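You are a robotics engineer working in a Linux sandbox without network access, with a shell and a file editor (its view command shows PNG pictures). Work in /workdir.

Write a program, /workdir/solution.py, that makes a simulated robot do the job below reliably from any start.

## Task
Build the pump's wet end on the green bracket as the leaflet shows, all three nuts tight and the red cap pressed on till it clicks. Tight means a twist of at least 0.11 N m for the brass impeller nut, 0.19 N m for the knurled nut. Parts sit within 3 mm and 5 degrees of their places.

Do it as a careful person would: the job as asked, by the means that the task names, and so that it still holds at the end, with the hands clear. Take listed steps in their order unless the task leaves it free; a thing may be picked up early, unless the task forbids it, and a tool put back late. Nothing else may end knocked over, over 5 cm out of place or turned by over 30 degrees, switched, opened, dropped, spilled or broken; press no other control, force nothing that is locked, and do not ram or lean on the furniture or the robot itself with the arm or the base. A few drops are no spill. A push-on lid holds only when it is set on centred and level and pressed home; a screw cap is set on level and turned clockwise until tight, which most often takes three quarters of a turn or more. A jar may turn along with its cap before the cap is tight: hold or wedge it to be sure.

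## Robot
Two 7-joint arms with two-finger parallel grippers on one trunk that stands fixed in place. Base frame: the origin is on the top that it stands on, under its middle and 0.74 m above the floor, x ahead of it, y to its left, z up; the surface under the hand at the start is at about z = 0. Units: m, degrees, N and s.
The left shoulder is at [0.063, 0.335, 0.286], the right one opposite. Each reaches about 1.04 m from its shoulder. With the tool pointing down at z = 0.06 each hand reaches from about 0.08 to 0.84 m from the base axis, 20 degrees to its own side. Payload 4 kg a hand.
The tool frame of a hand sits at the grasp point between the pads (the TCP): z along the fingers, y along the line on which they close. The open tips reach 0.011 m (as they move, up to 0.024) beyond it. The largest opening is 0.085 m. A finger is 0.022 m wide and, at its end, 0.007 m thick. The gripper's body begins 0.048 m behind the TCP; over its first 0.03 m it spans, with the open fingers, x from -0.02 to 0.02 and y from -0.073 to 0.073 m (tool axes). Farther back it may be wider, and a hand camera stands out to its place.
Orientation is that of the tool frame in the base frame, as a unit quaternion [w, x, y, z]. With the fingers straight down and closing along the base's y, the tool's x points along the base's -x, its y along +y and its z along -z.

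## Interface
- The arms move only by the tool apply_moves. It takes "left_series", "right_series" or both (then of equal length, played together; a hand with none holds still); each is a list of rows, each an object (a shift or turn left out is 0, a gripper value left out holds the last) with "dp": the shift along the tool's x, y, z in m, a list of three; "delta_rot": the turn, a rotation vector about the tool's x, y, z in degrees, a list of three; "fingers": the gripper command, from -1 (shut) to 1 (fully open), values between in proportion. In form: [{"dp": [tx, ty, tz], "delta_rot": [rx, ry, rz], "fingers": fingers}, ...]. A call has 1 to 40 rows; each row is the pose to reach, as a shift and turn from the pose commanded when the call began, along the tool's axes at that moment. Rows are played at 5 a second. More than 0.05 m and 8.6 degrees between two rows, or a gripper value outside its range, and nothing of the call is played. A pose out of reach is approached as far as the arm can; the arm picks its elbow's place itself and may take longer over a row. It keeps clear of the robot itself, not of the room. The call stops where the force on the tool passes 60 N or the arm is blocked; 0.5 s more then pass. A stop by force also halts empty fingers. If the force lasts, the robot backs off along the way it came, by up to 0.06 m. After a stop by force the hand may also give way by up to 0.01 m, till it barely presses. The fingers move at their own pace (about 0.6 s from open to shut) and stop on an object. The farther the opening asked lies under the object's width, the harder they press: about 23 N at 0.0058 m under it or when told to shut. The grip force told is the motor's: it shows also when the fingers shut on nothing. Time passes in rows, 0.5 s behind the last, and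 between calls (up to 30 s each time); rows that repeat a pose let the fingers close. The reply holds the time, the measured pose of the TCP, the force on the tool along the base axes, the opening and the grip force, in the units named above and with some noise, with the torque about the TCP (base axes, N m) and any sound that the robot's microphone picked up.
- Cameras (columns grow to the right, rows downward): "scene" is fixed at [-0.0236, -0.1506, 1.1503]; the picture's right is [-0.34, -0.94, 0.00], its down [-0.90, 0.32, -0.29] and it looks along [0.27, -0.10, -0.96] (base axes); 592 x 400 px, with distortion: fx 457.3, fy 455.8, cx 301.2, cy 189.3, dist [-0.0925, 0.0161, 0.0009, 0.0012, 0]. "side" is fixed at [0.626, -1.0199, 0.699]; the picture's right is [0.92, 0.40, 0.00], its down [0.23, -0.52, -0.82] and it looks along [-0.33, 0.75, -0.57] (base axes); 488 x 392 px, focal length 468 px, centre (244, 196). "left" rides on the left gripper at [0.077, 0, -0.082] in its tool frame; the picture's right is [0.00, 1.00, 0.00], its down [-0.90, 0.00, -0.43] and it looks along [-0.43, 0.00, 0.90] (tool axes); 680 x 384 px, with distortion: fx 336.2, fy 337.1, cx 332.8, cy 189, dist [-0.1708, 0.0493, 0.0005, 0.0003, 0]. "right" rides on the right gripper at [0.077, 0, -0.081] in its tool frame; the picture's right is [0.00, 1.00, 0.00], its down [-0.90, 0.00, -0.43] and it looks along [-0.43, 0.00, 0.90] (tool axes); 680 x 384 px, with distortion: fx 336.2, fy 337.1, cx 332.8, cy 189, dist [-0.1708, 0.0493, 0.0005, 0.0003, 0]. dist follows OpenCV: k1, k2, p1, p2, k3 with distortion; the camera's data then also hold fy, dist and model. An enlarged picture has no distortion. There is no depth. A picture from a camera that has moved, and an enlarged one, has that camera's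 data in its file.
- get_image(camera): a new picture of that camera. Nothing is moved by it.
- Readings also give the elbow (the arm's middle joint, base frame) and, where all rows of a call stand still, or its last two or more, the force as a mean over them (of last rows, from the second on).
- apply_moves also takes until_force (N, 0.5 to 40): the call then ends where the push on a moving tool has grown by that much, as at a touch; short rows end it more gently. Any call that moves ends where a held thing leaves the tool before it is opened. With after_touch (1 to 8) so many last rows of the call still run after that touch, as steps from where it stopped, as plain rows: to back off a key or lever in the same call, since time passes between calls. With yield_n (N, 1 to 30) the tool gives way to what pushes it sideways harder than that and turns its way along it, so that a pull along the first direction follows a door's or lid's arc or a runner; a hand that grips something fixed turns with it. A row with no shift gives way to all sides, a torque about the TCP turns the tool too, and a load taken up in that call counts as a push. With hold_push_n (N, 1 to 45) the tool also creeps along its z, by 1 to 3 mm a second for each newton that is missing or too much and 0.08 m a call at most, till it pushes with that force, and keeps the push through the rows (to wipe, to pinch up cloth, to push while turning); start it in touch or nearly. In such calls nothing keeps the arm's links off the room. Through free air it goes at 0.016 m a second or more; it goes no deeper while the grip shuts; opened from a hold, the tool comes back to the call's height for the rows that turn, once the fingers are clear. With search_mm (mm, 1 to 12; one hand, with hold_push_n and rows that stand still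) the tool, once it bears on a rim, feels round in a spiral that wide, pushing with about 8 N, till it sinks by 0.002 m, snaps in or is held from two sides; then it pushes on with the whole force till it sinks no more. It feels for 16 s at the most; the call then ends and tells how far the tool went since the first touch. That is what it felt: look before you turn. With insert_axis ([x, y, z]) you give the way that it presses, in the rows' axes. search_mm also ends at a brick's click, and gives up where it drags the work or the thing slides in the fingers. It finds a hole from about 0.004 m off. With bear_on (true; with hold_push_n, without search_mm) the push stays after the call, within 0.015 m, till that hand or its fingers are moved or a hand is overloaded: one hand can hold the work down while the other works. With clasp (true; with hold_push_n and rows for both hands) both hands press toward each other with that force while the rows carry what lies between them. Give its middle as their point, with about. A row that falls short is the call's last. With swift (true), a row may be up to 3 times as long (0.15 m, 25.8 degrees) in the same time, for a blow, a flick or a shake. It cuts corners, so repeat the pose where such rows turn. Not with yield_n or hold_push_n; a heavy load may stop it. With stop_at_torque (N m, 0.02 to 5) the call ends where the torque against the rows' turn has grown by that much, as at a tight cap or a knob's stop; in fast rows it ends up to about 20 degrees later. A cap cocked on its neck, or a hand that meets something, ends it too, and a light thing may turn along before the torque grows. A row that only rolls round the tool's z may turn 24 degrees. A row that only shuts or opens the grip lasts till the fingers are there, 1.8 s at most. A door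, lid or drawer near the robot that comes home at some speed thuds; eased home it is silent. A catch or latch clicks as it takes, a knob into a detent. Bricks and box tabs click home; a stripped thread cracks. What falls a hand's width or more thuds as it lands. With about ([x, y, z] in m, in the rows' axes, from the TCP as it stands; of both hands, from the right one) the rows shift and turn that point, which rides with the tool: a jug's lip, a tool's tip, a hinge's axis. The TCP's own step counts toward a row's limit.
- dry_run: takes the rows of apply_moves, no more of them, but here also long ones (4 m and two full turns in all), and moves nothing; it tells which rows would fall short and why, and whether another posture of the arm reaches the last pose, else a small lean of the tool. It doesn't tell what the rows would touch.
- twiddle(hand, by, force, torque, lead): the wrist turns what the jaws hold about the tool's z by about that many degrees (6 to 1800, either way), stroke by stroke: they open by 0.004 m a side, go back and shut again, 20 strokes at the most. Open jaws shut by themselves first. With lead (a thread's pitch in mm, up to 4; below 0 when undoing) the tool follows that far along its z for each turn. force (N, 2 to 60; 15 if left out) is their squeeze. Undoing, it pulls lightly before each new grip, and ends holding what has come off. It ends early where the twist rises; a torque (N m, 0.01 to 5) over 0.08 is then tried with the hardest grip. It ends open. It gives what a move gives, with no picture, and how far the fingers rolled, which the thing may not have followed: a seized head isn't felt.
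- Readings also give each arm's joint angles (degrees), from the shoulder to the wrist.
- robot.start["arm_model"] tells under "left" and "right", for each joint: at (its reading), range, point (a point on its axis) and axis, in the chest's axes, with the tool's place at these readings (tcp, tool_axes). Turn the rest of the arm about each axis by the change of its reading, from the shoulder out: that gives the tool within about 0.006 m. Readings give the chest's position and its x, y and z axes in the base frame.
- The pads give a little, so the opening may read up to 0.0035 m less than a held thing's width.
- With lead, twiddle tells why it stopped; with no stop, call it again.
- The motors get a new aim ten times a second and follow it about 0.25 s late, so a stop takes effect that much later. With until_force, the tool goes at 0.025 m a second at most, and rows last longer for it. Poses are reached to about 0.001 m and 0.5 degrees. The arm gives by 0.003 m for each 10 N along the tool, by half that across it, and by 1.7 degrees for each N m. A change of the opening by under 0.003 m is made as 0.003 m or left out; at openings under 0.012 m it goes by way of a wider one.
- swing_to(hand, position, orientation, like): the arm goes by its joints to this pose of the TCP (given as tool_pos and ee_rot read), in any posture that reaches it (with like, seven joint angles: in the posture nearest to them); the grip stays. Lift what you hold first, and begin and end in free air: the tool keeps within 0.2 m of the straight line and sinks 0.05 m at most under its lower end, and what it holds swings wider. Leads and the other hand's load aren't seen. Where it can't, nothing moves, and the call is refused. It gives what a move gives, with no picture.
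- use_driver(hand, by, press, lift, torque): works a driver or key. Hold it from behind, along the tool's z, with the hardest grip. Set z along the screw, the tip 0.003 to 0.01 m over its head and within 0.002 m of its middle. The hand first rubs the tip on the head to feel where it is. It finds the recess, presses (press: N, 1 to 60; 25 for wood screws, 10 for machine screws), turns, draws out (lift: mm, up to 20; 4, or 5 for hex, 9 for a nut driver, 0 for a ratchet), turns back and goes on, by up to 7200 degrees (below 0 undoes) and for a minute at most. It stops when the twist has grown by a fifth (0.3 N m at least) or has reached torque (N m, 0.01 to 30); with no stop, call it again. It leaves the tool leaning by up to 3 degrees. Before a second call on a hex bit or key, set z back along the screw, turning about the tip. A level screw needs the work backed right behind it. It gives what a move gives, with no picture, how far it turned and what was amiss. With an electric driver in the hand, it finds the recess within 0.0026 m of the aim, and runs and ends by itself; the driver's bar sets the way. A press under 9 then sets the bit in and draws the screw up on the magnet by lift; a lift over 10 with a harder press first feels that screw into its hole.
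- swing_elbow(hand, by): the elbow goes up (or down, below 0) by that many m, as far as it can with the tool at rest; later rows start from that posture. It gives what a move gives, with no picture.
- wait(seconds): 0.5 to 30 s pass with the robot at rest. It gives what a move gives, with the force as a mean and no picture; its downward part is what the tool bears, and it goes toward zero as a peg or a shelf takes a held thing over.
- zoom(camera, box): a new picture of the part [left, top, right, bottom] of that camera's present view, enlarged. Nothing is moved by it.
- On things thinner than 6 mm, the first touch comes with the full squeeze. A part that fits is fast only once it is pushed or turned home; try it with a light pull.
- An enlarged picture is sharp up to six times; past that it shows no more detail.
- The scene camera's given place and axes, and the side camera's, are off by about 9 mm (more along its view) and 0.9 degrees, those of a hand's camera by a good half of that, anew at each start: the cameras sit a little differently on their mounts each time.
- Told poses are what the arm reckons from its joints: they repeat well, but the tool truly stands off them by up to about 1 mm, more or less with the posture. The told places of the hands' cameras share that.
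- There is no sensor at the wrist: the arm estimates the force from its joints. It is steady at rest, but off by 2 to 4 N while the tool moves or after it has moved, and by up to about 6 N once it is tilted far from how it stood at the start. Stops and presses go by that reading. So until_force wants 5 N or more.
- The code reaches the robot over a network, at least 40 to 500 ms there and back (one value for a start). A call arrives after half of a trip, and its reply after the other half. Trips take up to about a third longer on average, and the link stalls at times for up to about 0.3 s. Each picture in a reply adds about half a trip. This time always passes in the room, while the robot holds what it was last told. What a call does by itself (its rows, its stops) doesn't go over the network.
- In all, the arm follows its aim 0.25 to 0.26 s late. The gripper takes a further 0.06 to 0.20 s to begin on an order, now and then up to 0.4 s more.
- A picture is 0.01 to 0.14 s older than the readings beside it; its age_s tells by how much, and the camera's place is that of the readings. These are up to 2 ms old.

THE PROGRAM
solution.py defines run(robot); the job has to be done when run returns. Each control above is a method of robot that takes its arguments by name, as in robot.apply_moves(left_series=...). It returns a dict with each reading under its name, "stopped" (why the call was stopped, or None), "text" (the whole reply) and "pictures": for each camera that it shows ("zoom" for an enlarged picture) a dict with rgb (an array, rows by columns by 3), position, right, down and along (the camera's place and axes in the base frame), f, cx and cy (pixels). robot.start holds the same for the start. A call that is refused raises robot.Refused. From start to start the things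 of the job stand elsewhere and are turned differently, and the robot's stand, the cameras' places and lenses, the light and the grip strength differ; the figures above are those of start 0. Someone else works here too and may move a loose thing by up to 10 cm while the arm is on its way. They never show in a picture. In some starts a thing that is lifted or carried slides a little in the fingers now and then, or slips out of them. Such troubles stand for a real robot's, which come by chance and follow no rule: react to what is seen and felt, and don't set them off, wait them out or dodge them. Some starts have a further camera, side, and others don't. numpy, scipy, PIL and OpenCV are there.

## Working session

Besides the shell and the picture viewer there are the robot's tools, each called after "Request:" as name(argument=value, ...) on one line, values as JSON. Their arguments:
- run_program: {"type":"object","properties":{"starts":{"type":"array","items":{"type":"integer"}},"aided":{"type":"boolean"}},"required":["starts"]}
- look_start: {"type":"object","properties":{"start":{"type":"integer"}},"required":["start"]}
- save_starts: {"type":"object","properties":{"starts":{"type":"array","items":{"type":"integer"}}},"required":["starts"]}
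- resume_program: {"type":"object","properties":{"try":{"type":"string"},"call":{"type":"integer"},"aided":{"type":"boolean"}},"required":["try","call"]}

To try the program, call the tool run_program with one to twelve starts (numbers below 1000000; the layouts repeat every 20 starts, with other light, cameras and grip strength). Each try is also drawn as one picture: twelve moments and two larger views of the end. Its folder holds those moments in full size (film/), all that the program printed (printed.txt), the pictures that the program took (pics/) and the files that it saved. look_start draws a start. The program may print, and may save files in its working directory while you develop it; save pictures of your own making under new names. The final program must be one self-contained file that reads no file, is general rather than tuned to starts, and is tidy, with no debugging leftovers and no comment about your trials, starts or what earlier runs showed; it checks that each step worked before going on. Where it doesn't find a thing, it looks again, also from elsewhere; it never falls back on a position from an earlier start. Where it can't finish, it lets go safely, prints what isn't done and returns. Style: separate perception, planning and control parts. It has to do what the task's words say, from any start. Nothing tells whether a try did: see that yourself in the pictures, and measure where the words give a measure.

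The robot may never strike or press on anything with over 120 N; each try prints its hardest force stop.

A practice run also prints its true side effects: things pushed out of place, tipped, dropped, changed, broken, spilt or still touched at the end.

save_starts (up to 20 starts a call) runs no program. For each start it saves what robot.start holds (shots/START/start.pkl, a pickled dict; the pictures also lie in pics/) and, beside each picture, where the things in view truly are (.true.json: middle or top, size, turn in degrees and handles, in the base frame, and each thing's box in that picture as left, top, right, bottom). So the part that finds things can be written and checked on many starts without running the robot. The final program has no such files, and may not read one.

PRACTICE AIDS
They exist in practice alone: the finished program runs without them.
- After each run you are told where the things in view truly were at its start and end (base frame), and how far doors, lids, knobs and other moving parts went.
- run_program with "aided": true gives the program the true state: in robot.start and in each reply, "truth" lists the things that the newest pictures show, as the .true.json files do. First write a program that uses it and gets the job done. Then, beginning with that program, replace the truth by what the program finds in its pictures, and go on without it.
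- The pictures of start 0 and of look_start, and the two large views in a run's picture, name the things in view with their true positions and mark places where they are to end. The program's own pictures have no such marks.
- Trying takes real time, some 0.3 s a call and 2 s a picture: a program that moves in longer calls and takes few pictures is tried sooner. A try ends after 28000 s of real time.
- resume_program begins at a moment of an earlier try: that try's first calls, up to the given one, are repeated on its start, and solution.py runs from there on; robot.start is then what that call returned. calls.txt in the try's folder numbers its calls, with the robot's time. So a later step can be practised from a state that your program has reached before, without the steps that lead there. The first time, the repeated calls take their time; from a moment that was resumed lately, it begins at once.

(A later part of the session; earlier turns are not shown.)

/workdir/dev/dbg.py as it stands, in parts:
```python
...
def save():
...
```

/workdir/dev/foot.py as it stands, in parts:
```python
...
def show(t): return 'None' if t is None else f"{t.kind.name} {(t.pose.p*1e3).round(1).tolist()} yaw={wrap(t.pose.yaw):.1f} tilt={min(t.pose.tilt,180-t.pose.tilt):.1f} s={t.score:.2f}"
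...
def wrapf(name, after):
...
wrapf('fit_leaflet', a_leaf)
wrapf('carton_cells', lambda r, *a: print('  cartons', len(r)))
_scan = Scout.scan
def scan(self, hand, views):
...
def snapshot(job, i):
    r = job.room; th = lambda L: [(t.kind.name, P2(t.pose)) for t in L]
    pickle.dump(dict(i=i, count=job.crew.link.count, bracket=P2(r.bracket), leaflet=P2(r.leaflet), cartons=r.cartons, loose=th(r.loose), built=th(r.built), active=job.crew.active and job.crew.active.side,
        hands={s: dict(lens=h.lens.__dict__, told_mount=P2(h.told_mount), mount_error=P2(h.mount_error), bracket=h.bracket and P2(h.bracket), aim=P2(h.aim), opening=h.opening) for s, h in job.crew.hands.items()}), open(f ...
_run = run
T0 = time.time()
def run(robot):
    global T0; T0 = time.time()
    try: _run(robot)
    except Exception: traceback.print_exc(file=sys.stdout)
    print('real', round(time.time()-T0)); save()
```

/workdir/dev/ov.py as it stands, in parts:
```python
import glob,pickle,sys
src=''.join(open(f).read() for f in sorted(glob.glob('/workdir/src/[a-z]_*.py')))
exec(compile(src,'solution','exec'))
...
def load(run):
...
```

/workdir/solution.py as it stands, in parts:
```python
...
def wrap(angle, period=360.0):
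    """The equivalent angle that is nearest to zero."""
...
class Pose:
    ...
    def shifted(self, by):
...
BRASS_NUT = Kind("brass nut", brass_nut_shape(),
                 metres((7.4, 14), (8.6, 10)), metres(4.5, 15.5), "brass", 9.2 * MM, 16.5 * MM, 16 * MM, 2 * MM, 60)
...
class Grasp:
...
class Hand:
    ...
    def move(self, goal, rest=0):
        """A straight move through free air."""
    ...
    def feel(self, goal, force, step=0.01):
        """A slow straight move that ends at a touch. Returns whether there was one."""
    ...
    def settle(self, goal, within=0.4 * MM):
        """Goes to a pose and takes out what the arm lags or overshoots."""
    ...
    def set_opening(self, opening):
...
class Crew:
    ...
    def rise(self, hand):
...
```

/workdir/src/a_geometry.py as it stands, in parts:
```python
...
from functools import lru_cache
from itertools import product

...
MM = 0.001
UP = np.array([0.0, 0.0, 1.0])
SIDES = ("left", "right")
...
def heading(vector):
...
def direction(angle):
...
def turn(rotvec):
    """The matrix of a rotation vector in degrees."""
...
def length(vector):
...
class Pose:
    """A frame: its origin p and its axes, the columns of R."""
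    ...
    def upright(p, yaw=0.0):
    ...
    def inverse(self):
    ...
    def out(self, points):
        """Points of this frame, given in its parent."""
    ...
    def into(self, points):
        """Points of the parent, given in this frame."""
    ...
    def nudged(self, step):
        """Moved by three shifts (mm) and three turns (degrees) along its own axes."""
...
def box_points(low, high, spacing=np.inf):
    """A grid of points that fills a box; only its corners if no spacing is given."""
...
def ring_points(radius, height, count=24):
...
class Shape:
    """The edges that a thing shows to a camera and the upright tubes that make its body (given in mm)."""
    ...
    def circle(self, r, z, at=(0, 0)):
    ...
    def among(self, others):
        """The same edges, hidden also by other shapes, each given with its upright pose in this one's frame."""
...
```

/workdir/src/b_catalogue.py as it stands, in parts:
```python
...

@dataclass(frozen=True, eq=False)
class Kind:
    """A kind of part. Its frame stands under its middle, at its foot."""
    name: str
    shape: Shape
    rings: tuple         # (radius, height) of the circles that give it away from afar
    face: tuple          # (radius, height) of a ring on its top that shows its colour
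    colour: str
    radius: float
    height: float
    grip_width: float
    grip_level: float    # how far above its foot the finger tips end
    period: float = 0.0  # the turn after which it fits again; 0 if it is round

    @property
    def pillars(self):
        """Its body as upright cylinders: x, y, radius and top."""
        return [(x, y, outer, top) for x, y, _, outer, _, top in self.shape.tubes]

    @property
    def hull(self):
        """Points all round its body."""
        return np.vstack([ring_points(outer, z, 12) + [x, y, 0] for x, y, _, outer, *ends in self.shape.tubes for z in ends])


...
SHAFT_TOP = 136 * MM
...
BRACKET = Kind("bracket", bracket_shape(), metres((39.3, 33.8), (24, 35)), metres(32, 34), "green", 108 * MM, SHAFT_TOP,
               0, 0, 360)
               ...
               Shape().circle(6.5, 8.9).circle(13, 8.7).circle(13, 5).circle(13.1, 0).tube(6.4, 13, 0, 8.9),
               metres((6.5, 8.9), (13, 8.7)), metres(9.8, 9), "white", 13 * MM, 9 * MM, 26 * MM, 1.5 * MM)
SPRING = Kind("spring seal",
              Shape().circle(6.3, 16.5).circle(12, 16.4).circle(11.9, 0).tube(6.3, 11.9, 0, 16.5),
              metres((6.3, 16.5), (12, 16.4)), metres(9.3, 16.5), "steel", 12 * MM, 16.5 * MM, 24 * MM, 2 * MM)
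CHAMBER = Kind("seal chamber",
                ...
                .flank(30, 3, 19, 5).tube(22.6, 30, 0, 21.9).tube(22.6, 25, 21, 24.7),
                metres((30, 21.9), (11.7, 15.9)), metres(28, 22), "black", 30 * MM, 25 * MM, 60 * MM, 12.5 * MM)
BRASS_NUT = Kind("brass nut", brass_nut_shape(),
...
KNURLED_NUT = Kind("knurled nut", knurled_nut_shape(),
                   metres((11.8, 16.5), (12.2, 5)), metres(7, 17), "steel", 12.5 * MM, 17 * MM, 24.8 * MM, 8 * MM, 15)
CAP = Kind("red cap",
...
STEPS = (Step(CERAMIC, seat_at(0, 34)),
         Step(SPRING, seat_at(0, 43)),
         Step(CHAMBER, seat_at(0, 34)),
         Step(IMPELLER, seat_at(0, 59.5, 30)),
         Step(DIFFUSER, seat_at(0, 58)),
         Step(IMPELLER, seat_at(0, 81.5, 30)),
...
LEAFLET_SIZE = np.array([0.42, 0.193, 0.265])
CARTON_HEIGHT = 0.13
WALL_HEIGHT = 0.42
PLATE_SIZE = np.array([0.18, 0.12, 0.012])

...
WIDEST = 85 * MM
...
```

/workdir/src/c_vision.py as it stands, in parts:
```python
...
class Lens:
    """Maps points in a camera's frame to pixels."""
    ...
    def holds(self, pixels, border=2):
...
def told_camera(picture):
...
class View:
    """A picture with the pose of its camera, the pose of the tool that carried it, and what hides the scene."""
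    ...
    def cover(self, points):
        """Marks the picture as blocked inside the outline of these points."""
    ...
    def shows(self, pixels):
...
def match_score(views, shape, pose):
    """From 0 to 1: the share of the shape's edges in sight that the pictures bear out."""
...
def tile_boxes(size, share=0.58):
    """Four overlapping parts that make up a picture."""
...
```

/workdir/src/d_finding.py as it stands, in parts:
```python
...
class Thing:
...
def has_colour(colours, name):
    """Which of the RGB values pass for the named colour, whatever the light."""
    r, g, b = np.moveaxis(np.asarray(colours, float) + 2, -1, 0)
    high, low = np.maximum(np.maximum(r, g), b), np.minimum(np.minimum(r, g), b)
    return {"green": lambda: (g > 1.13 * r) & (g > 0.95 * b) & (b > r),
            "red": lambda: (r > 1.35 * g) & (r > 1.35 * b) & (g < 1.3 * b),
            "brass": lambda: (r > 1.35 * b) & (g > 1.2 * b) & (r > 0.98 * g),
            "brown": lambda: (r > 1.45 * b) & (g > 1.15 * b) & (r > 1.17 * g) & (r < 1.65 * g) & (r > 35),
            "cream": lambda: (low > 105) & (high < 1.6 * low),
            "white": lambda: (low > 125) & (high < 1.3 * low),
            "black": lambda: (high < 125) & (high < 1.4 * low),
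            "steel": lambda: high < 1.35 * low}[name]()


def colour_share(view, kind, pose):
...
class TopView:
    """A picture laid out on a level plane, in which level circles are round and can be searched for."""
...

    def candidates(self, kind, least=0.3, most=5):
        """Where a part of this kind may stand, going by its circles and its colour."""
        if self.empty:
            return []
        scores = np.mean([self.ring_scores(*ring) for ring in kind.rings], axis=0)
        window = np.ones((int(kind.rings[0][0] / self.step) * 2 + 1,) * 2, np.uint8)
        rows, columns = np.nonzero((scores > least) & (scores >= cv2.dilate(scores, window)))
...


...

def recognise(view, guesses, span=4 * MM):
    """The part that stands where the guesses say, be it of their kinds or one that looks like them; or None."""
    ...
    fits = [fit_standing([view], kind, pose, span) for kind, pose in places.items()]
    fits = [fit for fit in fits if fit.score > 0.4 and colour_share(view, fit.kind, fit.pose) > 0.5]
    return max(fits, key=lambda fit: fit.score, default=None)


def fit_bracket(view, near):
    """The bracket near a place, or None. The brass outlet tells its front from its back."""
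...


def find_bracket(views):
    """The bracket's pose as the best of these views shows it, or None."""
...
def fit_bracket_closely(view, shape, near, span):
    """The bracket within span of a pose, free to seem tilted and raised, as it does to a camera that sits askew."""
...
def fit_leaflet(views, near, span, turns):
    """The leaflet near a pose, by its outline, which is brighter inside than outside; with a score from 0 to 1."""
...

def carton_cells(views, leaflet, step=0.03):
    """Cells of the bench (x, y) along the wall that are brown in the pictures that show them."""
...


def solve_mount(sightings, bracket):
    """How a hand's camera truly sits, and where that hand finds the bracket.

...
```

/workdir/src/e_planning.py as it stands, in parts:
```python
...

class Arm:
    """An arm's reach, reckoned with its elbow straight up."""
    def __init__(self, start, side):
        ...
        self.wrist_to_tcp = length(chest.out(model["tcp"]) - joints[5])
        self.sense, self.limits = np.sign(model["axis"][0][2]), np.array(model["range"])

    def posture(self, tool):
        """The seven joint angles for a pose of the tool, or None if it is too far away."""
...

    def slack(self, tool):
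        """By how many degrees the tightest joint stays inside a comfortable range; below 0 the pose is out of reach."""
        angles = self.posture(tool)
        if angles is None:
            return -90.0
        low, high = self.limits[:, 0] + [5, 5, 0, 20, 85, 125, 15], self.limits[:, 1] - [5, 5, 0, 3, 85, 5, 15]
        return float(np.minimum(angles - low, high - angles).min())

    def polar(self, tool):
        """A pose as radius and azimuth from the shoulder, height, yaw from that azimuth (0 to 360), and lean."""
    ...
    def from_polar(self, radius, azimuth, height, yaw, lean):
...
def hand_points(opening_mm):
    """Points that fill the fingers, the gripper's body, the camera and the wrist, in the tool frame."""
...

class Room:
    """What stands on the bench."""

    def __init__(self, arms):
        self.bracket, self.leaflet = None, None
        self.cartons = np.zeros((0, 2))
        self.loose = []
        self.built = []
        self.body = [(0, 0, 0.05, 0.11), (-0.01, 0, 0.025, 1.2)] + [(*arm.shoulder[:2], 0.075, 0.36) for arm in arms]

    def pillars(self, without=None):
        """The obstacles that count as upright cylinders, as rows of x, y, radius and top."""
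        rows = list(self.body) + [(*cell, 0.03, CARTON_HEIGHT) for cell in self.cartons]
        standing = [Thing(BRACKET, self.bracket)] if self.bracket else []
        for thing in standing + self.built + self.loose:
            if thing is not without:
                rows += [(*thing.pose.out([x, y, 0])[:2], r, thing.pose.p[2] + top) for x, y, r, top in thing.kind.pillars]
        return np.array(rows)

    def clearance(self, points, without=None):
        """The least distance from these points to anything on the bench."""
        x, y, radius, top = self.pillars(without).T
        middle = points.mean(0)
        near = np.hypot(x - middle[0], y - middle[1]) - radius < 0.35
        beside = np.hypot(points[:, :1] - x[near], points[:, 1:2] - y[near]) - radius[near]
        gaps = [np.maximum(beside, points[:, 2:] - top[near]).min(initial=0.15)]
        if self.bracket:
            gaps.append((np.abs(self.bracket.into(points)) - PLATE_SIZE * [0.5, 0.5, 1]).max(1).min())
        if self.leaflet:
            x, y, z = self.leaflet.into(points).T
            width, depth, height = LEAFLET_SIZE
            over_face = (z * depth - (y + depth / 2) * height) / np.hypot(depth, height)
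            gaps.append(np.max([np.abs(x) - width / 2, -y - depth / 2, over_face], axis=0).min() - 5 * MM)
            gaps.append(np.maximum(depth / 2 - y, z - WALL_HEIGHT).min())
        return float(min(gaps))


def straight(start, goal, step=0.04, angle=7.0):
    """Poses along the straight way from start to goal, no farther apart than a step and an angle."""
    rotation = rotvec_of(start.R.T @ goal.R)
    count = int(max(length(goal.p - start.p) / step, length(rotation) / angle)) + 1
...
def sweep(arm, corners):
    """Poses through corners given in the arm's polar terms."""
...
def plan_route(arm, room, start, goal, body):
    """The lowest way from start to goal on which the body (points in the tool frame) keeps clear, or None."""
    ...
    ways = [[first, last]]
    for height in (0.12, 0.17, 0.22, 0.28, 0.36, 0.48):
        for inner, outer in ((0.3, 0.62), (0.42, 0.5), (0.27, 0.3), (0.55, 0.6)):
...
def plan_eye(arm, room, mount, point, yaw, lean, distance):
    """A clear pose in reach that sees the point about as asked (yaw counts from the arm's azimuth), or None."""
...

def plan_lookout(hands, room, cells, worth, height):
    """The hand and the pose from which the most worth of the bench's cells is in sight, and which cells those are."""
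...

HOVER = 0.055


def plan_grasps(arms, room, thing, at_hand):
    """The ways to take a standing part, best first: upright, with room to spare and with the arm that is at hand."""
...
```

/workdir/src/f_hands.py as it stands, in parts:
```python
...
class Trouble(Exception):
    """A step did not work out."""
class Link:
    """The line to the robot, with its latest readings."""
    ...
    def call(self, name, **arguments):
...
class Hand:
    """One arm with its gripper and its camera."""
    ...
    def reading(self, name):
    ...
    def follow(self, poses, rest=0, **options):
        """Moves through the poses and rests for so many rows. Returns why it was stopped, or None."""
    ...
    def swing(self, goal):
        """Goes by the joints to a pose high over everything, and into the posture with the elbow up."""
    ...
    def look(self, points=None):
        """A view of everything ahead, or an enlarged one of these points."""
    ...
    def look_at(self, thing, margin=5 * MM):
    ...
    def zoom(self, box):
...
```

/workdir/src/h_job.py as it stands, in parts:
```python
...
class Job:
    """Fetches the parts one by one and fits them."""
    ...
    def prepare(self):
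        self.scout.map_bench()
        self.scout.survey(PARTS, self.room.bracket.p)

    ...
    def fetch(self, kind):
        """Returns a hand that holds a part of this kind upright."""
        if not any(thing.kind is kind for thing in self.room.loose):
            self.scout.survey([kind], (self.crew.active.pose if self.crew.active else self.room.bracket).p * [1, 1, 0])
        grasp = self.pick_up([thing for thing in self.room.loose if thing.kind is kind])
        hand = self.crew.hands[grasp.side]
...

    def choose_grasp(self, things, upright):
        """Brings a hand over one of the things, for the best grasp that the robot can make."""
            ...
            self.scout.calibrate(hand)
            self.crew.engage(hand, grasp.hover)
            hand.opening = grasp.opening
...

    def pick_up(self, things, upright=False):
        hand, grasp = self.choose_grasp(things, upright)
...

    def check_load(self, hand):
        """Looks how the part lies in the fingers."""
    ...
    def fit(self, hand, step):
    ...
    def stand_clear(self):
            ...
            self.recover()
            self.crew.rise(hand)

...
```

View /workdir/tmp/a.png

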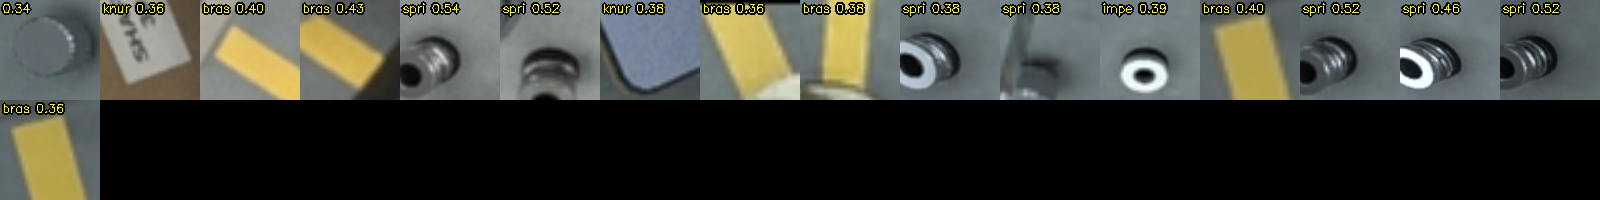

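```bash
cd /workdir && python - <<'E'
import re
def sub(path, old, new, count=1):
    s=open(path).read()
    assert old in s, (path, old[:60])
    open(path,'w').write(s.replace(old,new,count))
def cut(path, start, end, new):
    s=open(path).read(); i=s.index(start); j=s.index(end,i) if end else len(s)
    open(path,'w').write(s[:i]+new+s[j:])
B='src/b_catalogue.py'
sub(B,"""    period: float = 0.0  # the turn after which it fits again; 0 if it is round
""","""    period: float = 0.0  # the turn after which it fits again; 0 if it is round
    bore: tuple = None   # (radius, height) of a hole that tells it from a part that looks like it
    faint: bool = False  # whether it may hardly stand out from the bench
""")
sub(B,"13 * MM, 9 * MM, 26 * MM, 1.5 * MM)","13 * MM, 9 * MM, 26 * MM, 1.5 * MM,\n               bore=(6.5, 8.9))")
sub(B,"12 * MM, 16.5 * MM, 24 * MM, 2 * MM)","12 * MM, 16.5 * MM, 24 * MM, 2 * MM,\n              bore=(6.3, 16.5))")
sub(B,"30 * MM, 25 * MM, 60 * MM, 12.5 * MM)","30 * MM, 25 * MM, 60 * MM, 12.5 * MM,\n                bore=(11.7, 15.9))")
sub(B,"24.8 * MM, 8 * MM, 15)","24.8 * MM, 8 * MM, 15,\n                   faint=True)")
sub(B,"""CARTON_HEIGHT = 0.13
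WALL_HEIGHT = 0.42
""","""# The wall with its sign rises right behind the leaflet, and cartons line the wall on both sides.
CARTON_CORNER = np.array([0.37, -0.09, 0.125])
""")
D='src/d_finding.py'
sub(D,"""            "brown": lambda: (r > 1.45 * b) & (g > 1.15 * b) & (r > 1.17 * g) & (r < 1.65 * g) & (r > 35),
""","")
cut(D,"def carton_cells","def solve_mount","")
sub(D,"    def candidates(self, kind, least=0.3, most=5):","    def candidates(self, kind, least, most=5):")
cut(D,"    fits = [fit for fit in fits if fit.score > 0.4 and","def fit_bracket(",'''    fits = [fit for fit in fits if is_borne_out(view, fit)]
    return max(fits, key=lambda fit: fit.score + 0.25 * bool(fit.kind.bore), default=None)


''')
sub(D,"def recognise(view",'''def is_borne_out(view, thing):
    """Whether the view shows the part's edges, its colour and its bore."""
    kind = thing.kind
    if thing.score < (0.28 if kind.faint else 0.42) or colour_share(view, kind, thing.pose) < 0.5:
        return False
    return not kind.bore or match_score([view], Shape().circle(*kind.bore), thing.pose) > 0.25


def recognise(view''')
P='src/e_planning.py'
sub(P,"""        self.sense, self.limits = np.sign(model["axis"][0][2]), np.array(model["range"])
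""","""        self.sense, self.limits = np.sign(model["axis"][0][2]), np.array(model["range"])
        self.wall_gap = lambda point: np.inf
""")
sub(P,'''    def slack(self, tool):
        """By how many degrees the tightest joint stays inside a comfortable range; below 0 the pose is out of reach."""
        angles = self.posture(tool)
        if angles is None:
            return -90.0
        low, high = self.limits[:, 0] + [5, 5, 0, 20, 85, 125, 15], self.limits[:, 1] - [5, 5, 0, 3, 85, 5, 15]
        return float(np.minimum(angles - low, high - angles).min())
''','''    def slack(self, tool, elbow_room=0.15):
        """By about how many degrees the joints stay inside a comfortable range and the elbow off the wall."""
        angles = self.posture(tool)
        if angles is None:
            return -90.0
        low, high = self.limits[:, 0] + [5, 5, 0, 20, 85, 125, 15], self.limits[:, 1] - [5, 5, 0, 3, 85, 5, 15]
        elbow = self.shoulder + direction(self.sense * angles[0]) * self.upper * np.sin(np.radians(angles[1]))
        off_wall = np.degrees((self.wall_gap(elbow) - elbow_room) / self.upper)
        return float(min(np.minimum(angles - low, high - angles).min(), off_wall))
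''')
cut(P,"class Room:","def straight(",'''class Room:
    """What stands on the bench."""

    def __init__(self, arms):
        self.bracket, self.leaflet = None, None
        self.loose = []
        self.built = []
        self.robot = [(0, 0, 0.05, 0.11), (-0.01, 0, 0.025, 1.2)] + [(*arm.shoulder[:2], 0.075, 0.36) for arm in arms]
        for arm in arms:
            arm.wall_gap = self.wall_gap

    def wall_gap(self, points):
        return LEAFLET_SIZE[1] / 2 - self.leaflet.into(points)[..., 1] if self.leaflet else np.inf

    def pillars(self, without=None):
        """The obstacles that count as upright cylinders, as rows of x, y, radius and top."""
        rows = list(self.robot)
        for thing in [Thing(BRACKET, self.bracket)] + self.built + self.loose:
            if thing is not without:
                rows += [(*thing.pose.out([x, y, 0])[:2], r, thing.pose.p[2] + top) for x, y, r, top in thing.kind.pillars]
        return np.array(rows)

    def gaps(self, points, pillars):
        """For each point, the distance to the furniture and to these pillars."""
        x, y, radius, top = np.transpose(pillars)
        beside = np.hypot(points[:, :1] - x, points[:, 1:2] - y) - radius
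        to_pillars = np.maximum(beside, points[:, 2:] - top).min(1, initial=0.15)
        to_plate = (np.abs(self.bracket.into(points)) - PLATE_SIZE * [0.5, 0.5, 1]).max(1)
        x, y, z = self.leaflet.into(points).T
        width, depth, height = LEAFLET_SIZE
        over_face = (z * depth - (y + depth / 2) * height) / np.hypot(depth, height)
        to_leaflet = np.max([np.abs(x) - width / 2, -y - depth / 2, over_face], axis=0) - 5 * MM
        to_cartons = np.max([CARTON_CORNER[0] - np.abs(x), CARTON_CORNER[1] - y, z - CARTON_CORNER[2]], axis=0)
        return np.min([to_pillars, to_plate, to_leaflet, to_cartons, self.wall_gap(points)], axis=0)

    def clearance(self, points, without=None):
        """The least distance from these points to anything on the bench."""
        pillars = self.pillars(without)
        near = np.linalg.norm(pillars[:, :2] - points.mean(0)[:2], axis=1) - pillars[:, 2] < 0.35
        return float(self.gaps(points, pillars[near]).min())

    def free_cells(self):
        """Places all over the bench where a part can stand."""
        cells = self.leaflet.out(box_points((-0.64, -0.7, 0), (0.64, 0.06, 0), 0.04)[::2])
        return cells[self.gaps(cells + UP * 0.005, self.robot) > 0.005]

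    def in_sight(self, eye, cells):
        """Which cells neither the furniture nor the robot's own stand hides from an eye."""
        rays = cells[:, None] + (eye - cells)[:, None] * np.linspace(0.04, 0.7, 10)[:, None]
        return (self.gaps(rays.reshape(-1, 3), self.robot).reshape(len(cells), -1) > 0).all(1)


''')
sub(P,"    for height in (0.12, 0.17, 0.22, 0.28, 0.36, 0.48):","    for height in (0.12, 0.17, 0.22, 0.28, 0.36, 0.46):")
cut(P,"def plan_lookout","@dataclass(frozen=True, eq=False)\nclass Grasp",'''def plan_home(arm, room, yaw=180.0):
    """A pose high over the free bench, where the arm has room to change its posture."""
    toward = heading(room.bracket.p - arm.shoulder)
    poses = [arm.from_polar(radius, toward + by, HOME_HEIGHT, np.clip(yaw, 30, 330), 0)
             for radius, by in product((0.38, 0.42), (0, -10, 10, -20, 20))]
    return max(poses, key=lambda pose: min(room.clearance(pose.out(hand_points(85))), 0.1) + min(arm.slack(pose), 0))


def plan_parking(arm, room, start, other_arm):
    """The place to wait, far from the work and the other arm, to which the arm can swing straight from start."""
    best, best_gap = start, 0.0
    for azimuth in range(-120, 121, 10):
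        corners = [arm.polar(start), np.array([0.3, azimuth, PARKING_HEIGHT, 180, 0])]
        way = sweep(arm, corners)
        gap = length((way[-1].p - room.bracket.p)[:2]) + length((way[-1].p - other_arm.shoulder)[:2])
        if gap > best_gap and all(arm.slack(pose, 0.08) > 0 and room.clearance(pose.out(hand_points(85))) > 0.06 for pose in way):
            best, best_gap = way[-1], gap
    return best


def plan_lookout(hands, room, cells, worth, height):
    """The hand and the pose from which the most worth of the bench's cells is in sight; the first hand is preferred."""
    choices = []
    for hand, radius, azimuth, yaw, lean in product(hands, (0.32, 0.42, 0.52, 0.6), range(-105, 106, 15), (145, 180, 215), (0, 18)):
        pose = hand.arm.from_polar(radius, azimuth, height, yaw, lean)
        if hand.arm.slack(pose) > 3:
            camera = pose @ hand.mount
            pixels = hand.lens.pixels(camera.into(cells))
            seen = hand.lens.holds(pixels, 25) & (pixels[:, 1] < 0.66 * hand.lens.size[1])
            seen &= np.linalg.norm(cells[:, :2] - camera.p[:2], axis=1) < 0.85 * camera.p[2]
            choices.append((worth * seen * (1 if hand is hands[0] else 0.6), hand, pose))
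    best, best_worth = (None, None), 0.0
    for gain, hand, pose in sorted(choices, key=lambda choice: -choice[0].sum()):
        if gain.sum() > best_worth and room.clearance(pose.out(hand_points(85))) > 0.05:
            total = gain[gain > 0][room.in_sight((pose @ hand.mount).p, cells[gain > 0])].sum()
            if total > best_worth:
                best, best_worth = (hand, pose), total
    return best


''')
sub(P,"HOVER = 0.055\n\n\n","")
sub(P,'class Arm:','''HOVER = 0.055          # how far over its grasp a hand stops to look
HOME_HEIGHT = 0.42
PARKING_HEIGHT = 0.5


class Arm:''')
E
cat > src/g_crew.py <<'E'


# ======================================================================================
# Control: getting about, and looking round the bench
# ======================================================================================

class Crew:
    """The two hands. One of them works while the other waits out of the way."""

    def __init__(self, robot):
        self.link = Link(robot)
        self.hands = {side: Hand(self.link, side) for side in SIDES}
        self.arms = {side: hand.arm for side, hand in self.hands.items()}
        self.room = Room(self.arms.values())
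        self.active = None

    def go(self, hand, goal, rest=0):
        route = plan_route(hand.arm, self.room, hand.aim, goal, hand.body)
        stopped = hand.follow(route, rest) if route else "there is no clear way"
        if stopped:
            raise Trouble(stopped)

    def go_home(self, hand):
        """Takes a hand high over the bench, and there brings its elbow up again if it has wandered."""
        home = plan_home(hand.arm, self.room, hand.arm.polar(hand.aim)[3])
        self.go(hand, home)
        if hand.is_twisted:
            hand.swing(home)

    def park(self, hand):
        self.go_home(hand)
        other = next(arm for arm in self.arms.values() if arm is not hand.arm)
        hand.swing(plan_parking(hand.arm, self.room, hand.aim, other))
        self.active = None

    def engage(self, hand):
        """Makes this the working hand, with its elbow well up."""
        if self.active is not hand:
            if self.active:
                self.park(self.active)
            self.active = hand
            hand.swing(plan_home(hand.arm, self.room))
        elif hand.is_twisted and not hand.held:
            self.go_home(hand)

    def travel(self, hand, goal, rest=0):
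        self.engage(hand)
        self.go(hand, goal, rest)

    def turn_eye(self, hand, point, yaw, lean, distance):
        pose = plan_eye(hand.arm, self.room, hand.mount, point, yaw, lean, distance)
        if pose is None:
            raise Trouble("there is no place to look from")
        self.travel(hand, pose, rest=4)


class Scout:
    """Finds out where things are, and enters them in the room."""

    def __init__(self, crew):
        self.crew, self.room, self.hands = crew, crew.room, list(crew.hands.values())
        self.fixed_cameras = {name: Lens(picture) for name, picture in crew.link.readings["pictures"].items() if name not in SIDES}

    def fixed_view(self, camera, box=None):
        if box:
            picture = self.crew.link.call("zoom", camera=camera, box=box)["pictures"]["zoom"]
        else:
            picture = self.crew.link.call("get_image", camera=camera)["pictures"][camera]
        return View(picture, told_camera(picture))

    def wide_views(self):
        return [self.fixed_view(camera) for camera in self.fixed_cameras] + [hand.look() for hand in self.hands]

    def map_bench(self):
        """Finds the bracket and the leaflet, and takes the arms out of the way."""
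        self.room.bracket, views = self.seek_bracket()
        self.place_leaflet(views, self.room.bracket.nudged([0, 300, 0, 0, 0, 0]))
        for hand in sorted(self.hands, key=lambda hand: length(hand.pose.p - self.room.bracket.p)):
            self.crew.park(hand)

    def seek_bracket(self):
        """Returns the bracket's pose and the views that were taken. Till it is found, the hands only draw back and turn."""
        for turn_by in (0, 0, 45, -45, 90, -90, None):
            views = self.wide_views()
            bracket = find_bracket(views[-2:]) or find_bracket(
                [self.fixed_view(camera, box) for camera, lens in self.fixed_cameras.items() for box in tile_boxes(lens.size)])
            if bracket:
                return bracket, views
            for hand in self.hands if turn_by is not None else ():
                now = hand.arm.polar(hand.aim)
                drawn_back = np.r_[min(now[0], 0.3), now[1], HOME_HEIGHT, now[3:]]
                turned = np.r_[drawn_back[:3], 180 + turn_by, 0] if now[0] < 0.31 else drawn_back
                hand.follow(sweep(hand.arm, [now, drawn_back, turned]), rest=3)
        raise Trouble("the bracket is nowhere to be seen")

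    def place_leaflet(self, views, near):
        leaflet, _ = fit_leaflet(views, near, 0.15, np.arange(-9, 10, 3))
        self.room.leaflet, _ = fit_leaflet(views, leaflet, 0.02, np.arange(-3, 4))

    def bracket_shape(self, bracket):
        return BRACKET.shape.among([(thing.kind.shape, bracket.inverse() @ thing.pose) for thing in self.room.built])

    def calibrate(self, hand):
        """Looks at the bracket from several sides, to learn how the hand's camera sits and where the bracket is."""
        if hand.bracket:
            return
        near, sightings, span = self.room.bracket, [], 0.04
        hand.opening = WIDEST
        for yaw, lean in ((180, 15), (115, -10), (245, -10), (180, -25), (140, 10), (220, 10), (90, 0), (270, 0)):
            try:
                self.crew.turn_eye(hand, near.out([0, 0, 0.06]), yaw, lean, 0.29)
            except Trouble:
                continue
            view = hand.look(near.out(box_points((-0.07 - span, -0.05 - span, 0), (0.07 + span, 0.05 + span, SHAFT_TOP))))
            seen = fit_bracket_closely(view, self.bracket_shape(near), near, span)
            if seen.score > 0.4:
                sightings.append((view.camera, view.camera.inverse() @ seen.pose))
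                near, span = Pose.upright(seen.pose.p * [1, 1, 0], seen.pose.yaw), 0.02
            answers = [solve_mount(chosen, near) for chosen in combinations(sightings, 4)]
            mount_error, bracket, miss = min(answers, key=lambda answer: answer[2], default=(None, None, np.inf))
            if miss < 0.5 * MM:
                first = not any(other.bracket for other in self.hands)
                hand.mount_error, hand.bracket, self.room.bracket = mount_error, bracket, bracket
                if first:
                    self.check_leaflet(hand)
                return
        raise Trouble(f"the {hand.side} camera's views of the bracket do not agree")

    def check_leaflet(self, hand):
        """Looks at the leaflet with a camera that is known to be true."""
        leaflet = self.room.leaflet
        yaw = (leaflet.yaw + 90 - heading(leaflet.p - hand.arm.shoulder)) % 360
        self.crew.turn_eye(hand, leaflet.out([0, -0.07, 0.04]), np.clip(yaw, 110, 250), 0, 0.45)
        self.place_leaflet([hand.look()], leaflet)

    def mask(self, view):
        """Marks what hides the bench in a view."""
        width, depth, height = LEAFLET_SIZE * [0.51, 0.53, 1.02]
        corners = [(x, *rest) for x in (-width, width) for rest in ((-depth, 0), (depth, 0), (depth, height))]
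        view.cover(self.room.leaflet.out(np.vstack([np.linspace(a, b, 12) for a, b in product(corners, corners)])))
        view.cover(self.room.bracket.out(box_points(-PLATE_SIZE * [0.5, 0.5, 0], PLATE_SIZE * [0.5, 0.5, 1])))
        for thing in self.room.built:
            view.cover(thing.pose.out(thing.kind.hull))
        return view

    def missing(self, kind):
        """How many parts of a kind are neither built in nor known to stand on the bench."""
        known = self.room.built + self.room.loose + [hand.held for hand in self.hands if hand.held]
        return sum(step.kind is kind for step in STEPS) - sum(thing.kind is kind for thing in known)

    def identify(self, hand, guesses):
        """Takes an enlarged look at a place; returns the part that stands there, or None."""
        largest = max(guesses, key=lambda guess: guess.kind.radius)
        return recognise(self.mask(hand.look_at(largest, 8 * MM)), guesses)

    def scan(self, hand, views):
        """Enters the parts that these views of the hand's camera show."""
        guesses = [guess for view in views for top in [TopView(self.mask(view))]
                   for kind in PARTS for guess in top.candidates(kind, 0.28 if kind.faint else 0.45)]
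        guesses.sort(key=lambda guess: -guess.score)
        while guesses:
            place = guesses[0].pose.p
            here = [guess for guess in guesses if length(guess.pose.p - place) < 12 * MM]
            guesses = [guess for guess in guesses if guess not in here]
            on_free_bench = self.room.gaps(place[None] + UP * 0.005, self.room.robot)[0] > -0.02
            if on_free_bench and all(length(thing.pose.p - place) > min(thing.kind.radius, 0.022) + 0.008 for thing in self.room.loose):
                thing = self.identify(hand, here)
                if thing:
                    self.enter(thing)

    def enter(self, thing):
        """Adds a part to the room. If that makes one too many, the nearest of the others has been moved there."""
        if self.missing(thing.kind) <= 0:
            others = [other for other in self.room.loose if other.kind is thing.kind]
            if not others:
                return
            self.room.loose.remove(min(others, key=lambda other: length(other.pose.p - thing.pose.p)))
        self.room.loose.append(thing)

    def survey(self, kinds, around, height, looks):
        """Looks over the bench, outward from a place, until no part of these kinds is missing."""
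        cells = self.room.free_cells()
        worth = np.exp(-np.linalg.norm(cells - around * [1, 1, 0], axis=1) / 0.15)
        for _ in range(looks):
            if not any(self.missing(kind) > 0 for kind in kinds):
                return
            hands = sorted(self.hands, key=lambda hand: hand is not self.crew.active)
            hand, pose = plan_lookout(hands, self.room, cells, worth, height)
            if hand is None:
                return
            self.calibrate(hand)
            hand.opening = WIDEST
            self.crew.travel(hand, pose, rest=4)
            views = [hand.zoom(box) for box in tile_boxes(hand.lens.size)]
            self.scan(hand, views)
            eye, spread = views[0].camera.p, ring_points(0.025, 0.01, 6)
            shown = np.any([view.shows(view.pixels(cells[:, None] + spread)).all(1) for view in views], axis=0)
            worth[shown & self.room.in_sight(eye, cells) & (np.linalg.norm((cells - eye)[:, :2], axis=1) < eye[2])] *= 0.02
            worth[np.linalg.norm((cells - eye)[:, :2], axis=1) < eye[2]] *= 0.7
E
python - <<'E'
def sub(path, old, new, count=1):
    s=open(path).read()
    assert old in s, (path, old[:60])
    open(path,'w').write(s.replace(old,new,count))
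sub('/workdir/src/a_geometry.py','from itertools import product','from itertools import combinations, product')
sub('/workdir/src/f_hands.py','''    @property
    def mount(self):''','''    @property
    def is_twisted(self):
        """Whether the elbow has wandered far round from its place on top."""
        return abs(self.reading("joint angles")[2]) > 55

    @property
    def mount(self):''')
E
for f in src/*.py; do printf "%s: [%s] ... [%s]\n" $f "$(head -c 20 $f | od -c | head -1)" "$(tail -c 6 $f | od -c | head -1)"; done
```

```text
src/a_geometry.py: [0000000   "   "   "   B   u   i   l   d   s       t   h   e       p   u] ... [0000000   e   n   ]  \n  \n  \n]
src/b_catalogue.py: [0000000   #       =   =   =   =   =   =   =   =   =   =   =   =   =   =] ... [0000000   x   e   s  \n  \n  \n]
src/c_vision.py: [0000000   #       =   =   =   =   =   =   =   =   =   =   =   =   =   =] ... [0000000   x   )   ]  \n  \n  \n]
src/d_finding.py: [0000000   #       =   =   =   =   =   =   =   =   =   =   =   =   =   =] ... [0000000       M   M  \n  \n  \n]
src/e_planning.py: [0000000   #       =   =   =   =   =   =   =   =   =   =   =   =   =   =] ... [0000000   c   o   s   t   )  \n]
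src/f_hands.py: [0000000   #       =   =   =   =   =   =   =   =   =   =   =   =   =   =] ... [0000000   o   m   "   ]   )  \n]
src/g_crew.py: [0000000  \n  \n   #       =   =   =   =   =   =   =   =   =   =   =   =] ... [0000000   =       0   .   7  \n]
src/h_job.py: [0000000   #       =   =   =   =   =   =   =   =   =   =   =   =   =   =] ... [0000000   l   t   .   "   )  \n]
```

```bash
cd /workdir && cat > dev/build.sh <<'E'
#!/bin/bash
# usage: build.sh [dev footer files...]
cd /workdir
python - "$@" <<'P'
import glob,sys
parts=[open(f).read().strip('\n') for f in sorted(glob.glob('src/[a-z]_*.py'))+sys.argv[1:]]
open('solution.py','w').write('\n\n\n'.join(parts)+'\n')
P
python -m py_compile solution.py && wc -l solution.py
E
sed -i "s/^src=''.join(/src='\\\\n\\\\n'.join(/" dev/ov.py
python - <<'E'
def sub(path, old, new, count=1):
    s=open(path).read()
    assert old in s, (path, old[:60])
    open(path,'w').write(s.replace(old,new,count))
def cut(path, start, end, new):
    s=open(path).read(); i=s.index(start); j=s.index(end,i) if end else len(s)
    open(path,'w').write(s[:i]+new+s[j:])
H='/workdir/src/h_job.py'
sub(H,"self.scout.survey(PARTS, self.room.bracket.p)","self.scout.survey(PARTS, self.room.bracket.p, HOME_HEIGHT, 8)")
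cut(H,"        if not any(thing.kind is kind for thing in self.room.loose):","        grasp = self.pick_up([thing","""        if not any(thing.kind is kind for thing in self.room.loose):
            self.search(kind)
""")
sub(H,"    def choose_grasp(self",'''    def search(self, kind):
        """Looks for a part round the working hand, and failing that, takes stock of the whole bench anew."""
        self.scout.survey([kind], self.crew.active.pose.p, 0.3, 3)
        if not any(thing.kind is kind for thing in self.room.loose):
            self.crew.go_home(self.crew.active)
            self.room.loose.clear()
            self.scout.survey(PARTS, self.room.bracket.p, 0.34, 14)

    def choose_grasp(self''')
sub(H,"self.crew.engage(hand, grasp.hover)","self.crew.engage(hand)")
cut(H,"    def pick_up(self","    def check_load",'''    def spot(self, hand, grasp, span):
        """Looks at the part that is about to be taken. Returns the grasp, set right by what is seen."""
        thing = grasp.thing
        seen = recognise(hand.look_at(thing, span + 2 * MM), [thing], span)
        self.room.loose.remove(thing)
        if seen:
            self.scout.enter(seen)
        if not seen or seen.kind is not thing.kind:
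            raise Trouble("it is no longer where it was")
        yaw = grasp.yaw + (wrap(seen.pose.yaw - grasp.yaw, 60) if seen.kind is BRASS_NUT else 0)
        return Grasp(seen, grasp.side, yaw, grasp.lean)

    def pick_up(self, things, upright=False):
        hand, grasp = self.choose_grasp(things, upright)
        kind = grasp.thing.kind
        grasp = self.spot(hand, grasp, 8 * MM)
        self.scout.scan(hand, [hand.look()])
        if self.room.clearance(grasp.pose.out(hand.body), grasp.thing) < -MM:
            raise Trouble("something stands in the way")
        hand.settle(grasp.pose.shifted(UP * (kind.height - kind.grip_level + 0.006)), within=0.7 * MM)
        grasp = self.spot(hand, grasp, 3 * MM)
        if hand.feel(grasp.pose, 8):
            raise Trouble("the fingers met something")
        hand.move(hand.aim, rest=1)
        thing = self.spot(hand, grasp, 2 * MM).thing
        hand.set_opening(0)
        self.room.loose.remove(thing)
        if abs(hand.width - kind.grip_width) > 4 * MM:
            hand.set_opening(grasp.opening)
            raise Trouble("the fingers missed it")
        hand.held = Thing(kind, hand.pose.inverse() @ thing.pose)
        hand.held.pose.p[1] = 0
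        hand.move(grasp.hover)
        return grasp

''')
sub(H,"            self.crew.rise(hand)","            self.crew.go_home(hand)")
F='/workdir/dev/foot.py'
sub(F,"wrapf('carton_cells', lambda r, *a: print('  cartons', len(r)))\n","")
sub(F," cartons=r.cartons,","")
cut(F,"_run = run",None,'''_run = run
T0 = time.time()
RESUME = globals().get('RESUME')
_print = print
TRACE = open('trace.txt', 'w')
def print(*a, **k):
    _print(*a, file=TRACE, flush=True)
    if a and isinstance(a[0], str) and not a[0].startswith(('  ', '===')): _print(*a)
def resumed(robot):
    S = pickle.load(open(RESUME, 'rb')); K = {k.name: k for k in PARTS}
    pics = {c: robot.get_image(camera=c)['pictures'][c] for c in ('left', 'right', 'scene')}
    robot.start = {**robot.start, **robot.wait(seconds=0.5), 'pictures': pics}
    def prepare(job):
        r = job.room; r.bracket, r.leaflet = Pose(*S['bracket']), Pose(*S['leaflet']); job.crew.link.count = S['count'] + 4
        r.loose[:] = [Thing(K[n], Pose(*p)) for n, p in S['loose']]; r.built[:] = [Thing(K[n], Pose(*p)) for n, p in S['built']]
        for s, h in job.crew.hands.items():
            d = S['hands'][s]; h.told_mount, h.mount_error, h.aim, h.opening = Pose(*d['told_mount']), Pose(*d['mount_error']), Pose(*d['aim']), d['opening']
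            h.bracket = d['bracket'] and Pose(*d['bracket'])
        job.crew.active = S['active'] and job.crew.hands[S['active']]
    Job.prepare = prepare
    do1 = Job.do
    Job.do = lambda self, step: do1(self, step) if STEPS.index(step) >= S['i'] else None
def run(robot):
    global T0; T0 = time.time()
    try:
        if RESUME: resumed(robot)
        _run(robot)
    except Exception: _print(traceback.format_exc()[-900:]); print('  ' + traceback.format_exc())
    print('real', round(time.time()-T0), 'cpu', round(time.process_time())); save()
''')
E
dev/build.sh dev/dbg.py dev/foot.py
```

```text
1769 solution.py
```

Request:
run_program(starts=[6])

```text
start 6: the program ran to its end; ended at 332 s after 256 calls; force stops 0; side effects: none; picture: runs/012_start6/film.png
truly, at the start (base frame, m): ceramic seal ring middle [0.27, 0.202, 0.005], turned 166.0 degrees; spring seal middle [0.166, 0.151, 0.008], turned -1.0 degrees; steel seal chamber middle [0.212, 0.093, 0.014], turned -43.0 degrees; impeller middle [0.23, -0.026, 0.011], turned -64.0 degrees; impeller middle [0.052, -0.09, 0.011], turned 121.0 degrees; impeller middle [0.304, 0.007, 0.011], turned 142.0 degrees; diffuser ring middle [0.204, -0.186, 0.013], turned 86.0 degrees; diffuser ring middle [0.469, -0.054, 0.013], turned 78.0 degrees; inlet cover middle [0.692, -0.293, 0.027], turned -19.0 degrees; brass impeller nut middle [0.566, -0.308, 0.008], turned 133.0 degrees; knurled nut middle [0.536, -0.127, 0.009], turned 20.0 degrees; knurled nut middle [0.541, -0.42, 0.009], turned 62.0 degrees; red dust cap middle [0.483, -0.253, 0.008], turned 164.0 degrees; leaflet middle [0.579, 0.084, 0.133], turned -45.0 degrees
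truly, at the end (base frame, m): ceramic seal ring middle [0.368, -0.127, 0.039], turned -177.0 degrees; spring seal middle [0.368, -0.127, 0.051], turned 10.0 degrees; steel seal chamber middle [0.368, -0.127, 0.048], turned 176.0 degrees; impeller middle [0.23, -0.026, 0.011], turned -64.0 degrees; impeller middle [0.052, -0.09, 0.011], turned 121.0 degrees; impeller middle [0.368, -0.127, 0.071], turned -45.0 degrees; diffuser ring middle [0.204, -0.186, 0.013], turned 86.0 degrees; diffuser ring middle [0.368, -0.128, 0.071], turned -6.0 degrees; inlet cover middle [0.692, -0.293, 0.027], turned -19.0 degrees; brass impeller nut middle [0.566, -0.308, 0.008], turned 133.0 degrees; knurled nut middle [0.536, -0.127, 0.009], turned 20.0 degrees; knurled nut middle [0.541, -0.42, 0.009], turned 62.0 degrees; red dust cap middle [0.483, -0.253, 0.008], turned 164.0 degrees
Trying the impeller again: it is no longer where it was.
Trying the impeller again: it is no longer where it was.
Trying the impeller again: it is no longer where it was.
Trying the impeller again: it is no longer where it was.
Trying the impeller again: it is no longer where it was.
Trying the impeller again: it is no longer where it was.
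Trying the impeller again: it is no longer where it was.
Trying the impeller again: it is no longer where it was.
Trying the impeller again: it is no longer where it was.
Stopping: the impeller could not be fitted.
Not done: impeller, diffuser ring, impeller, brass nut, inlet cover, knurled nut, knurled nut, red cap.
real 170 cpu 29
```

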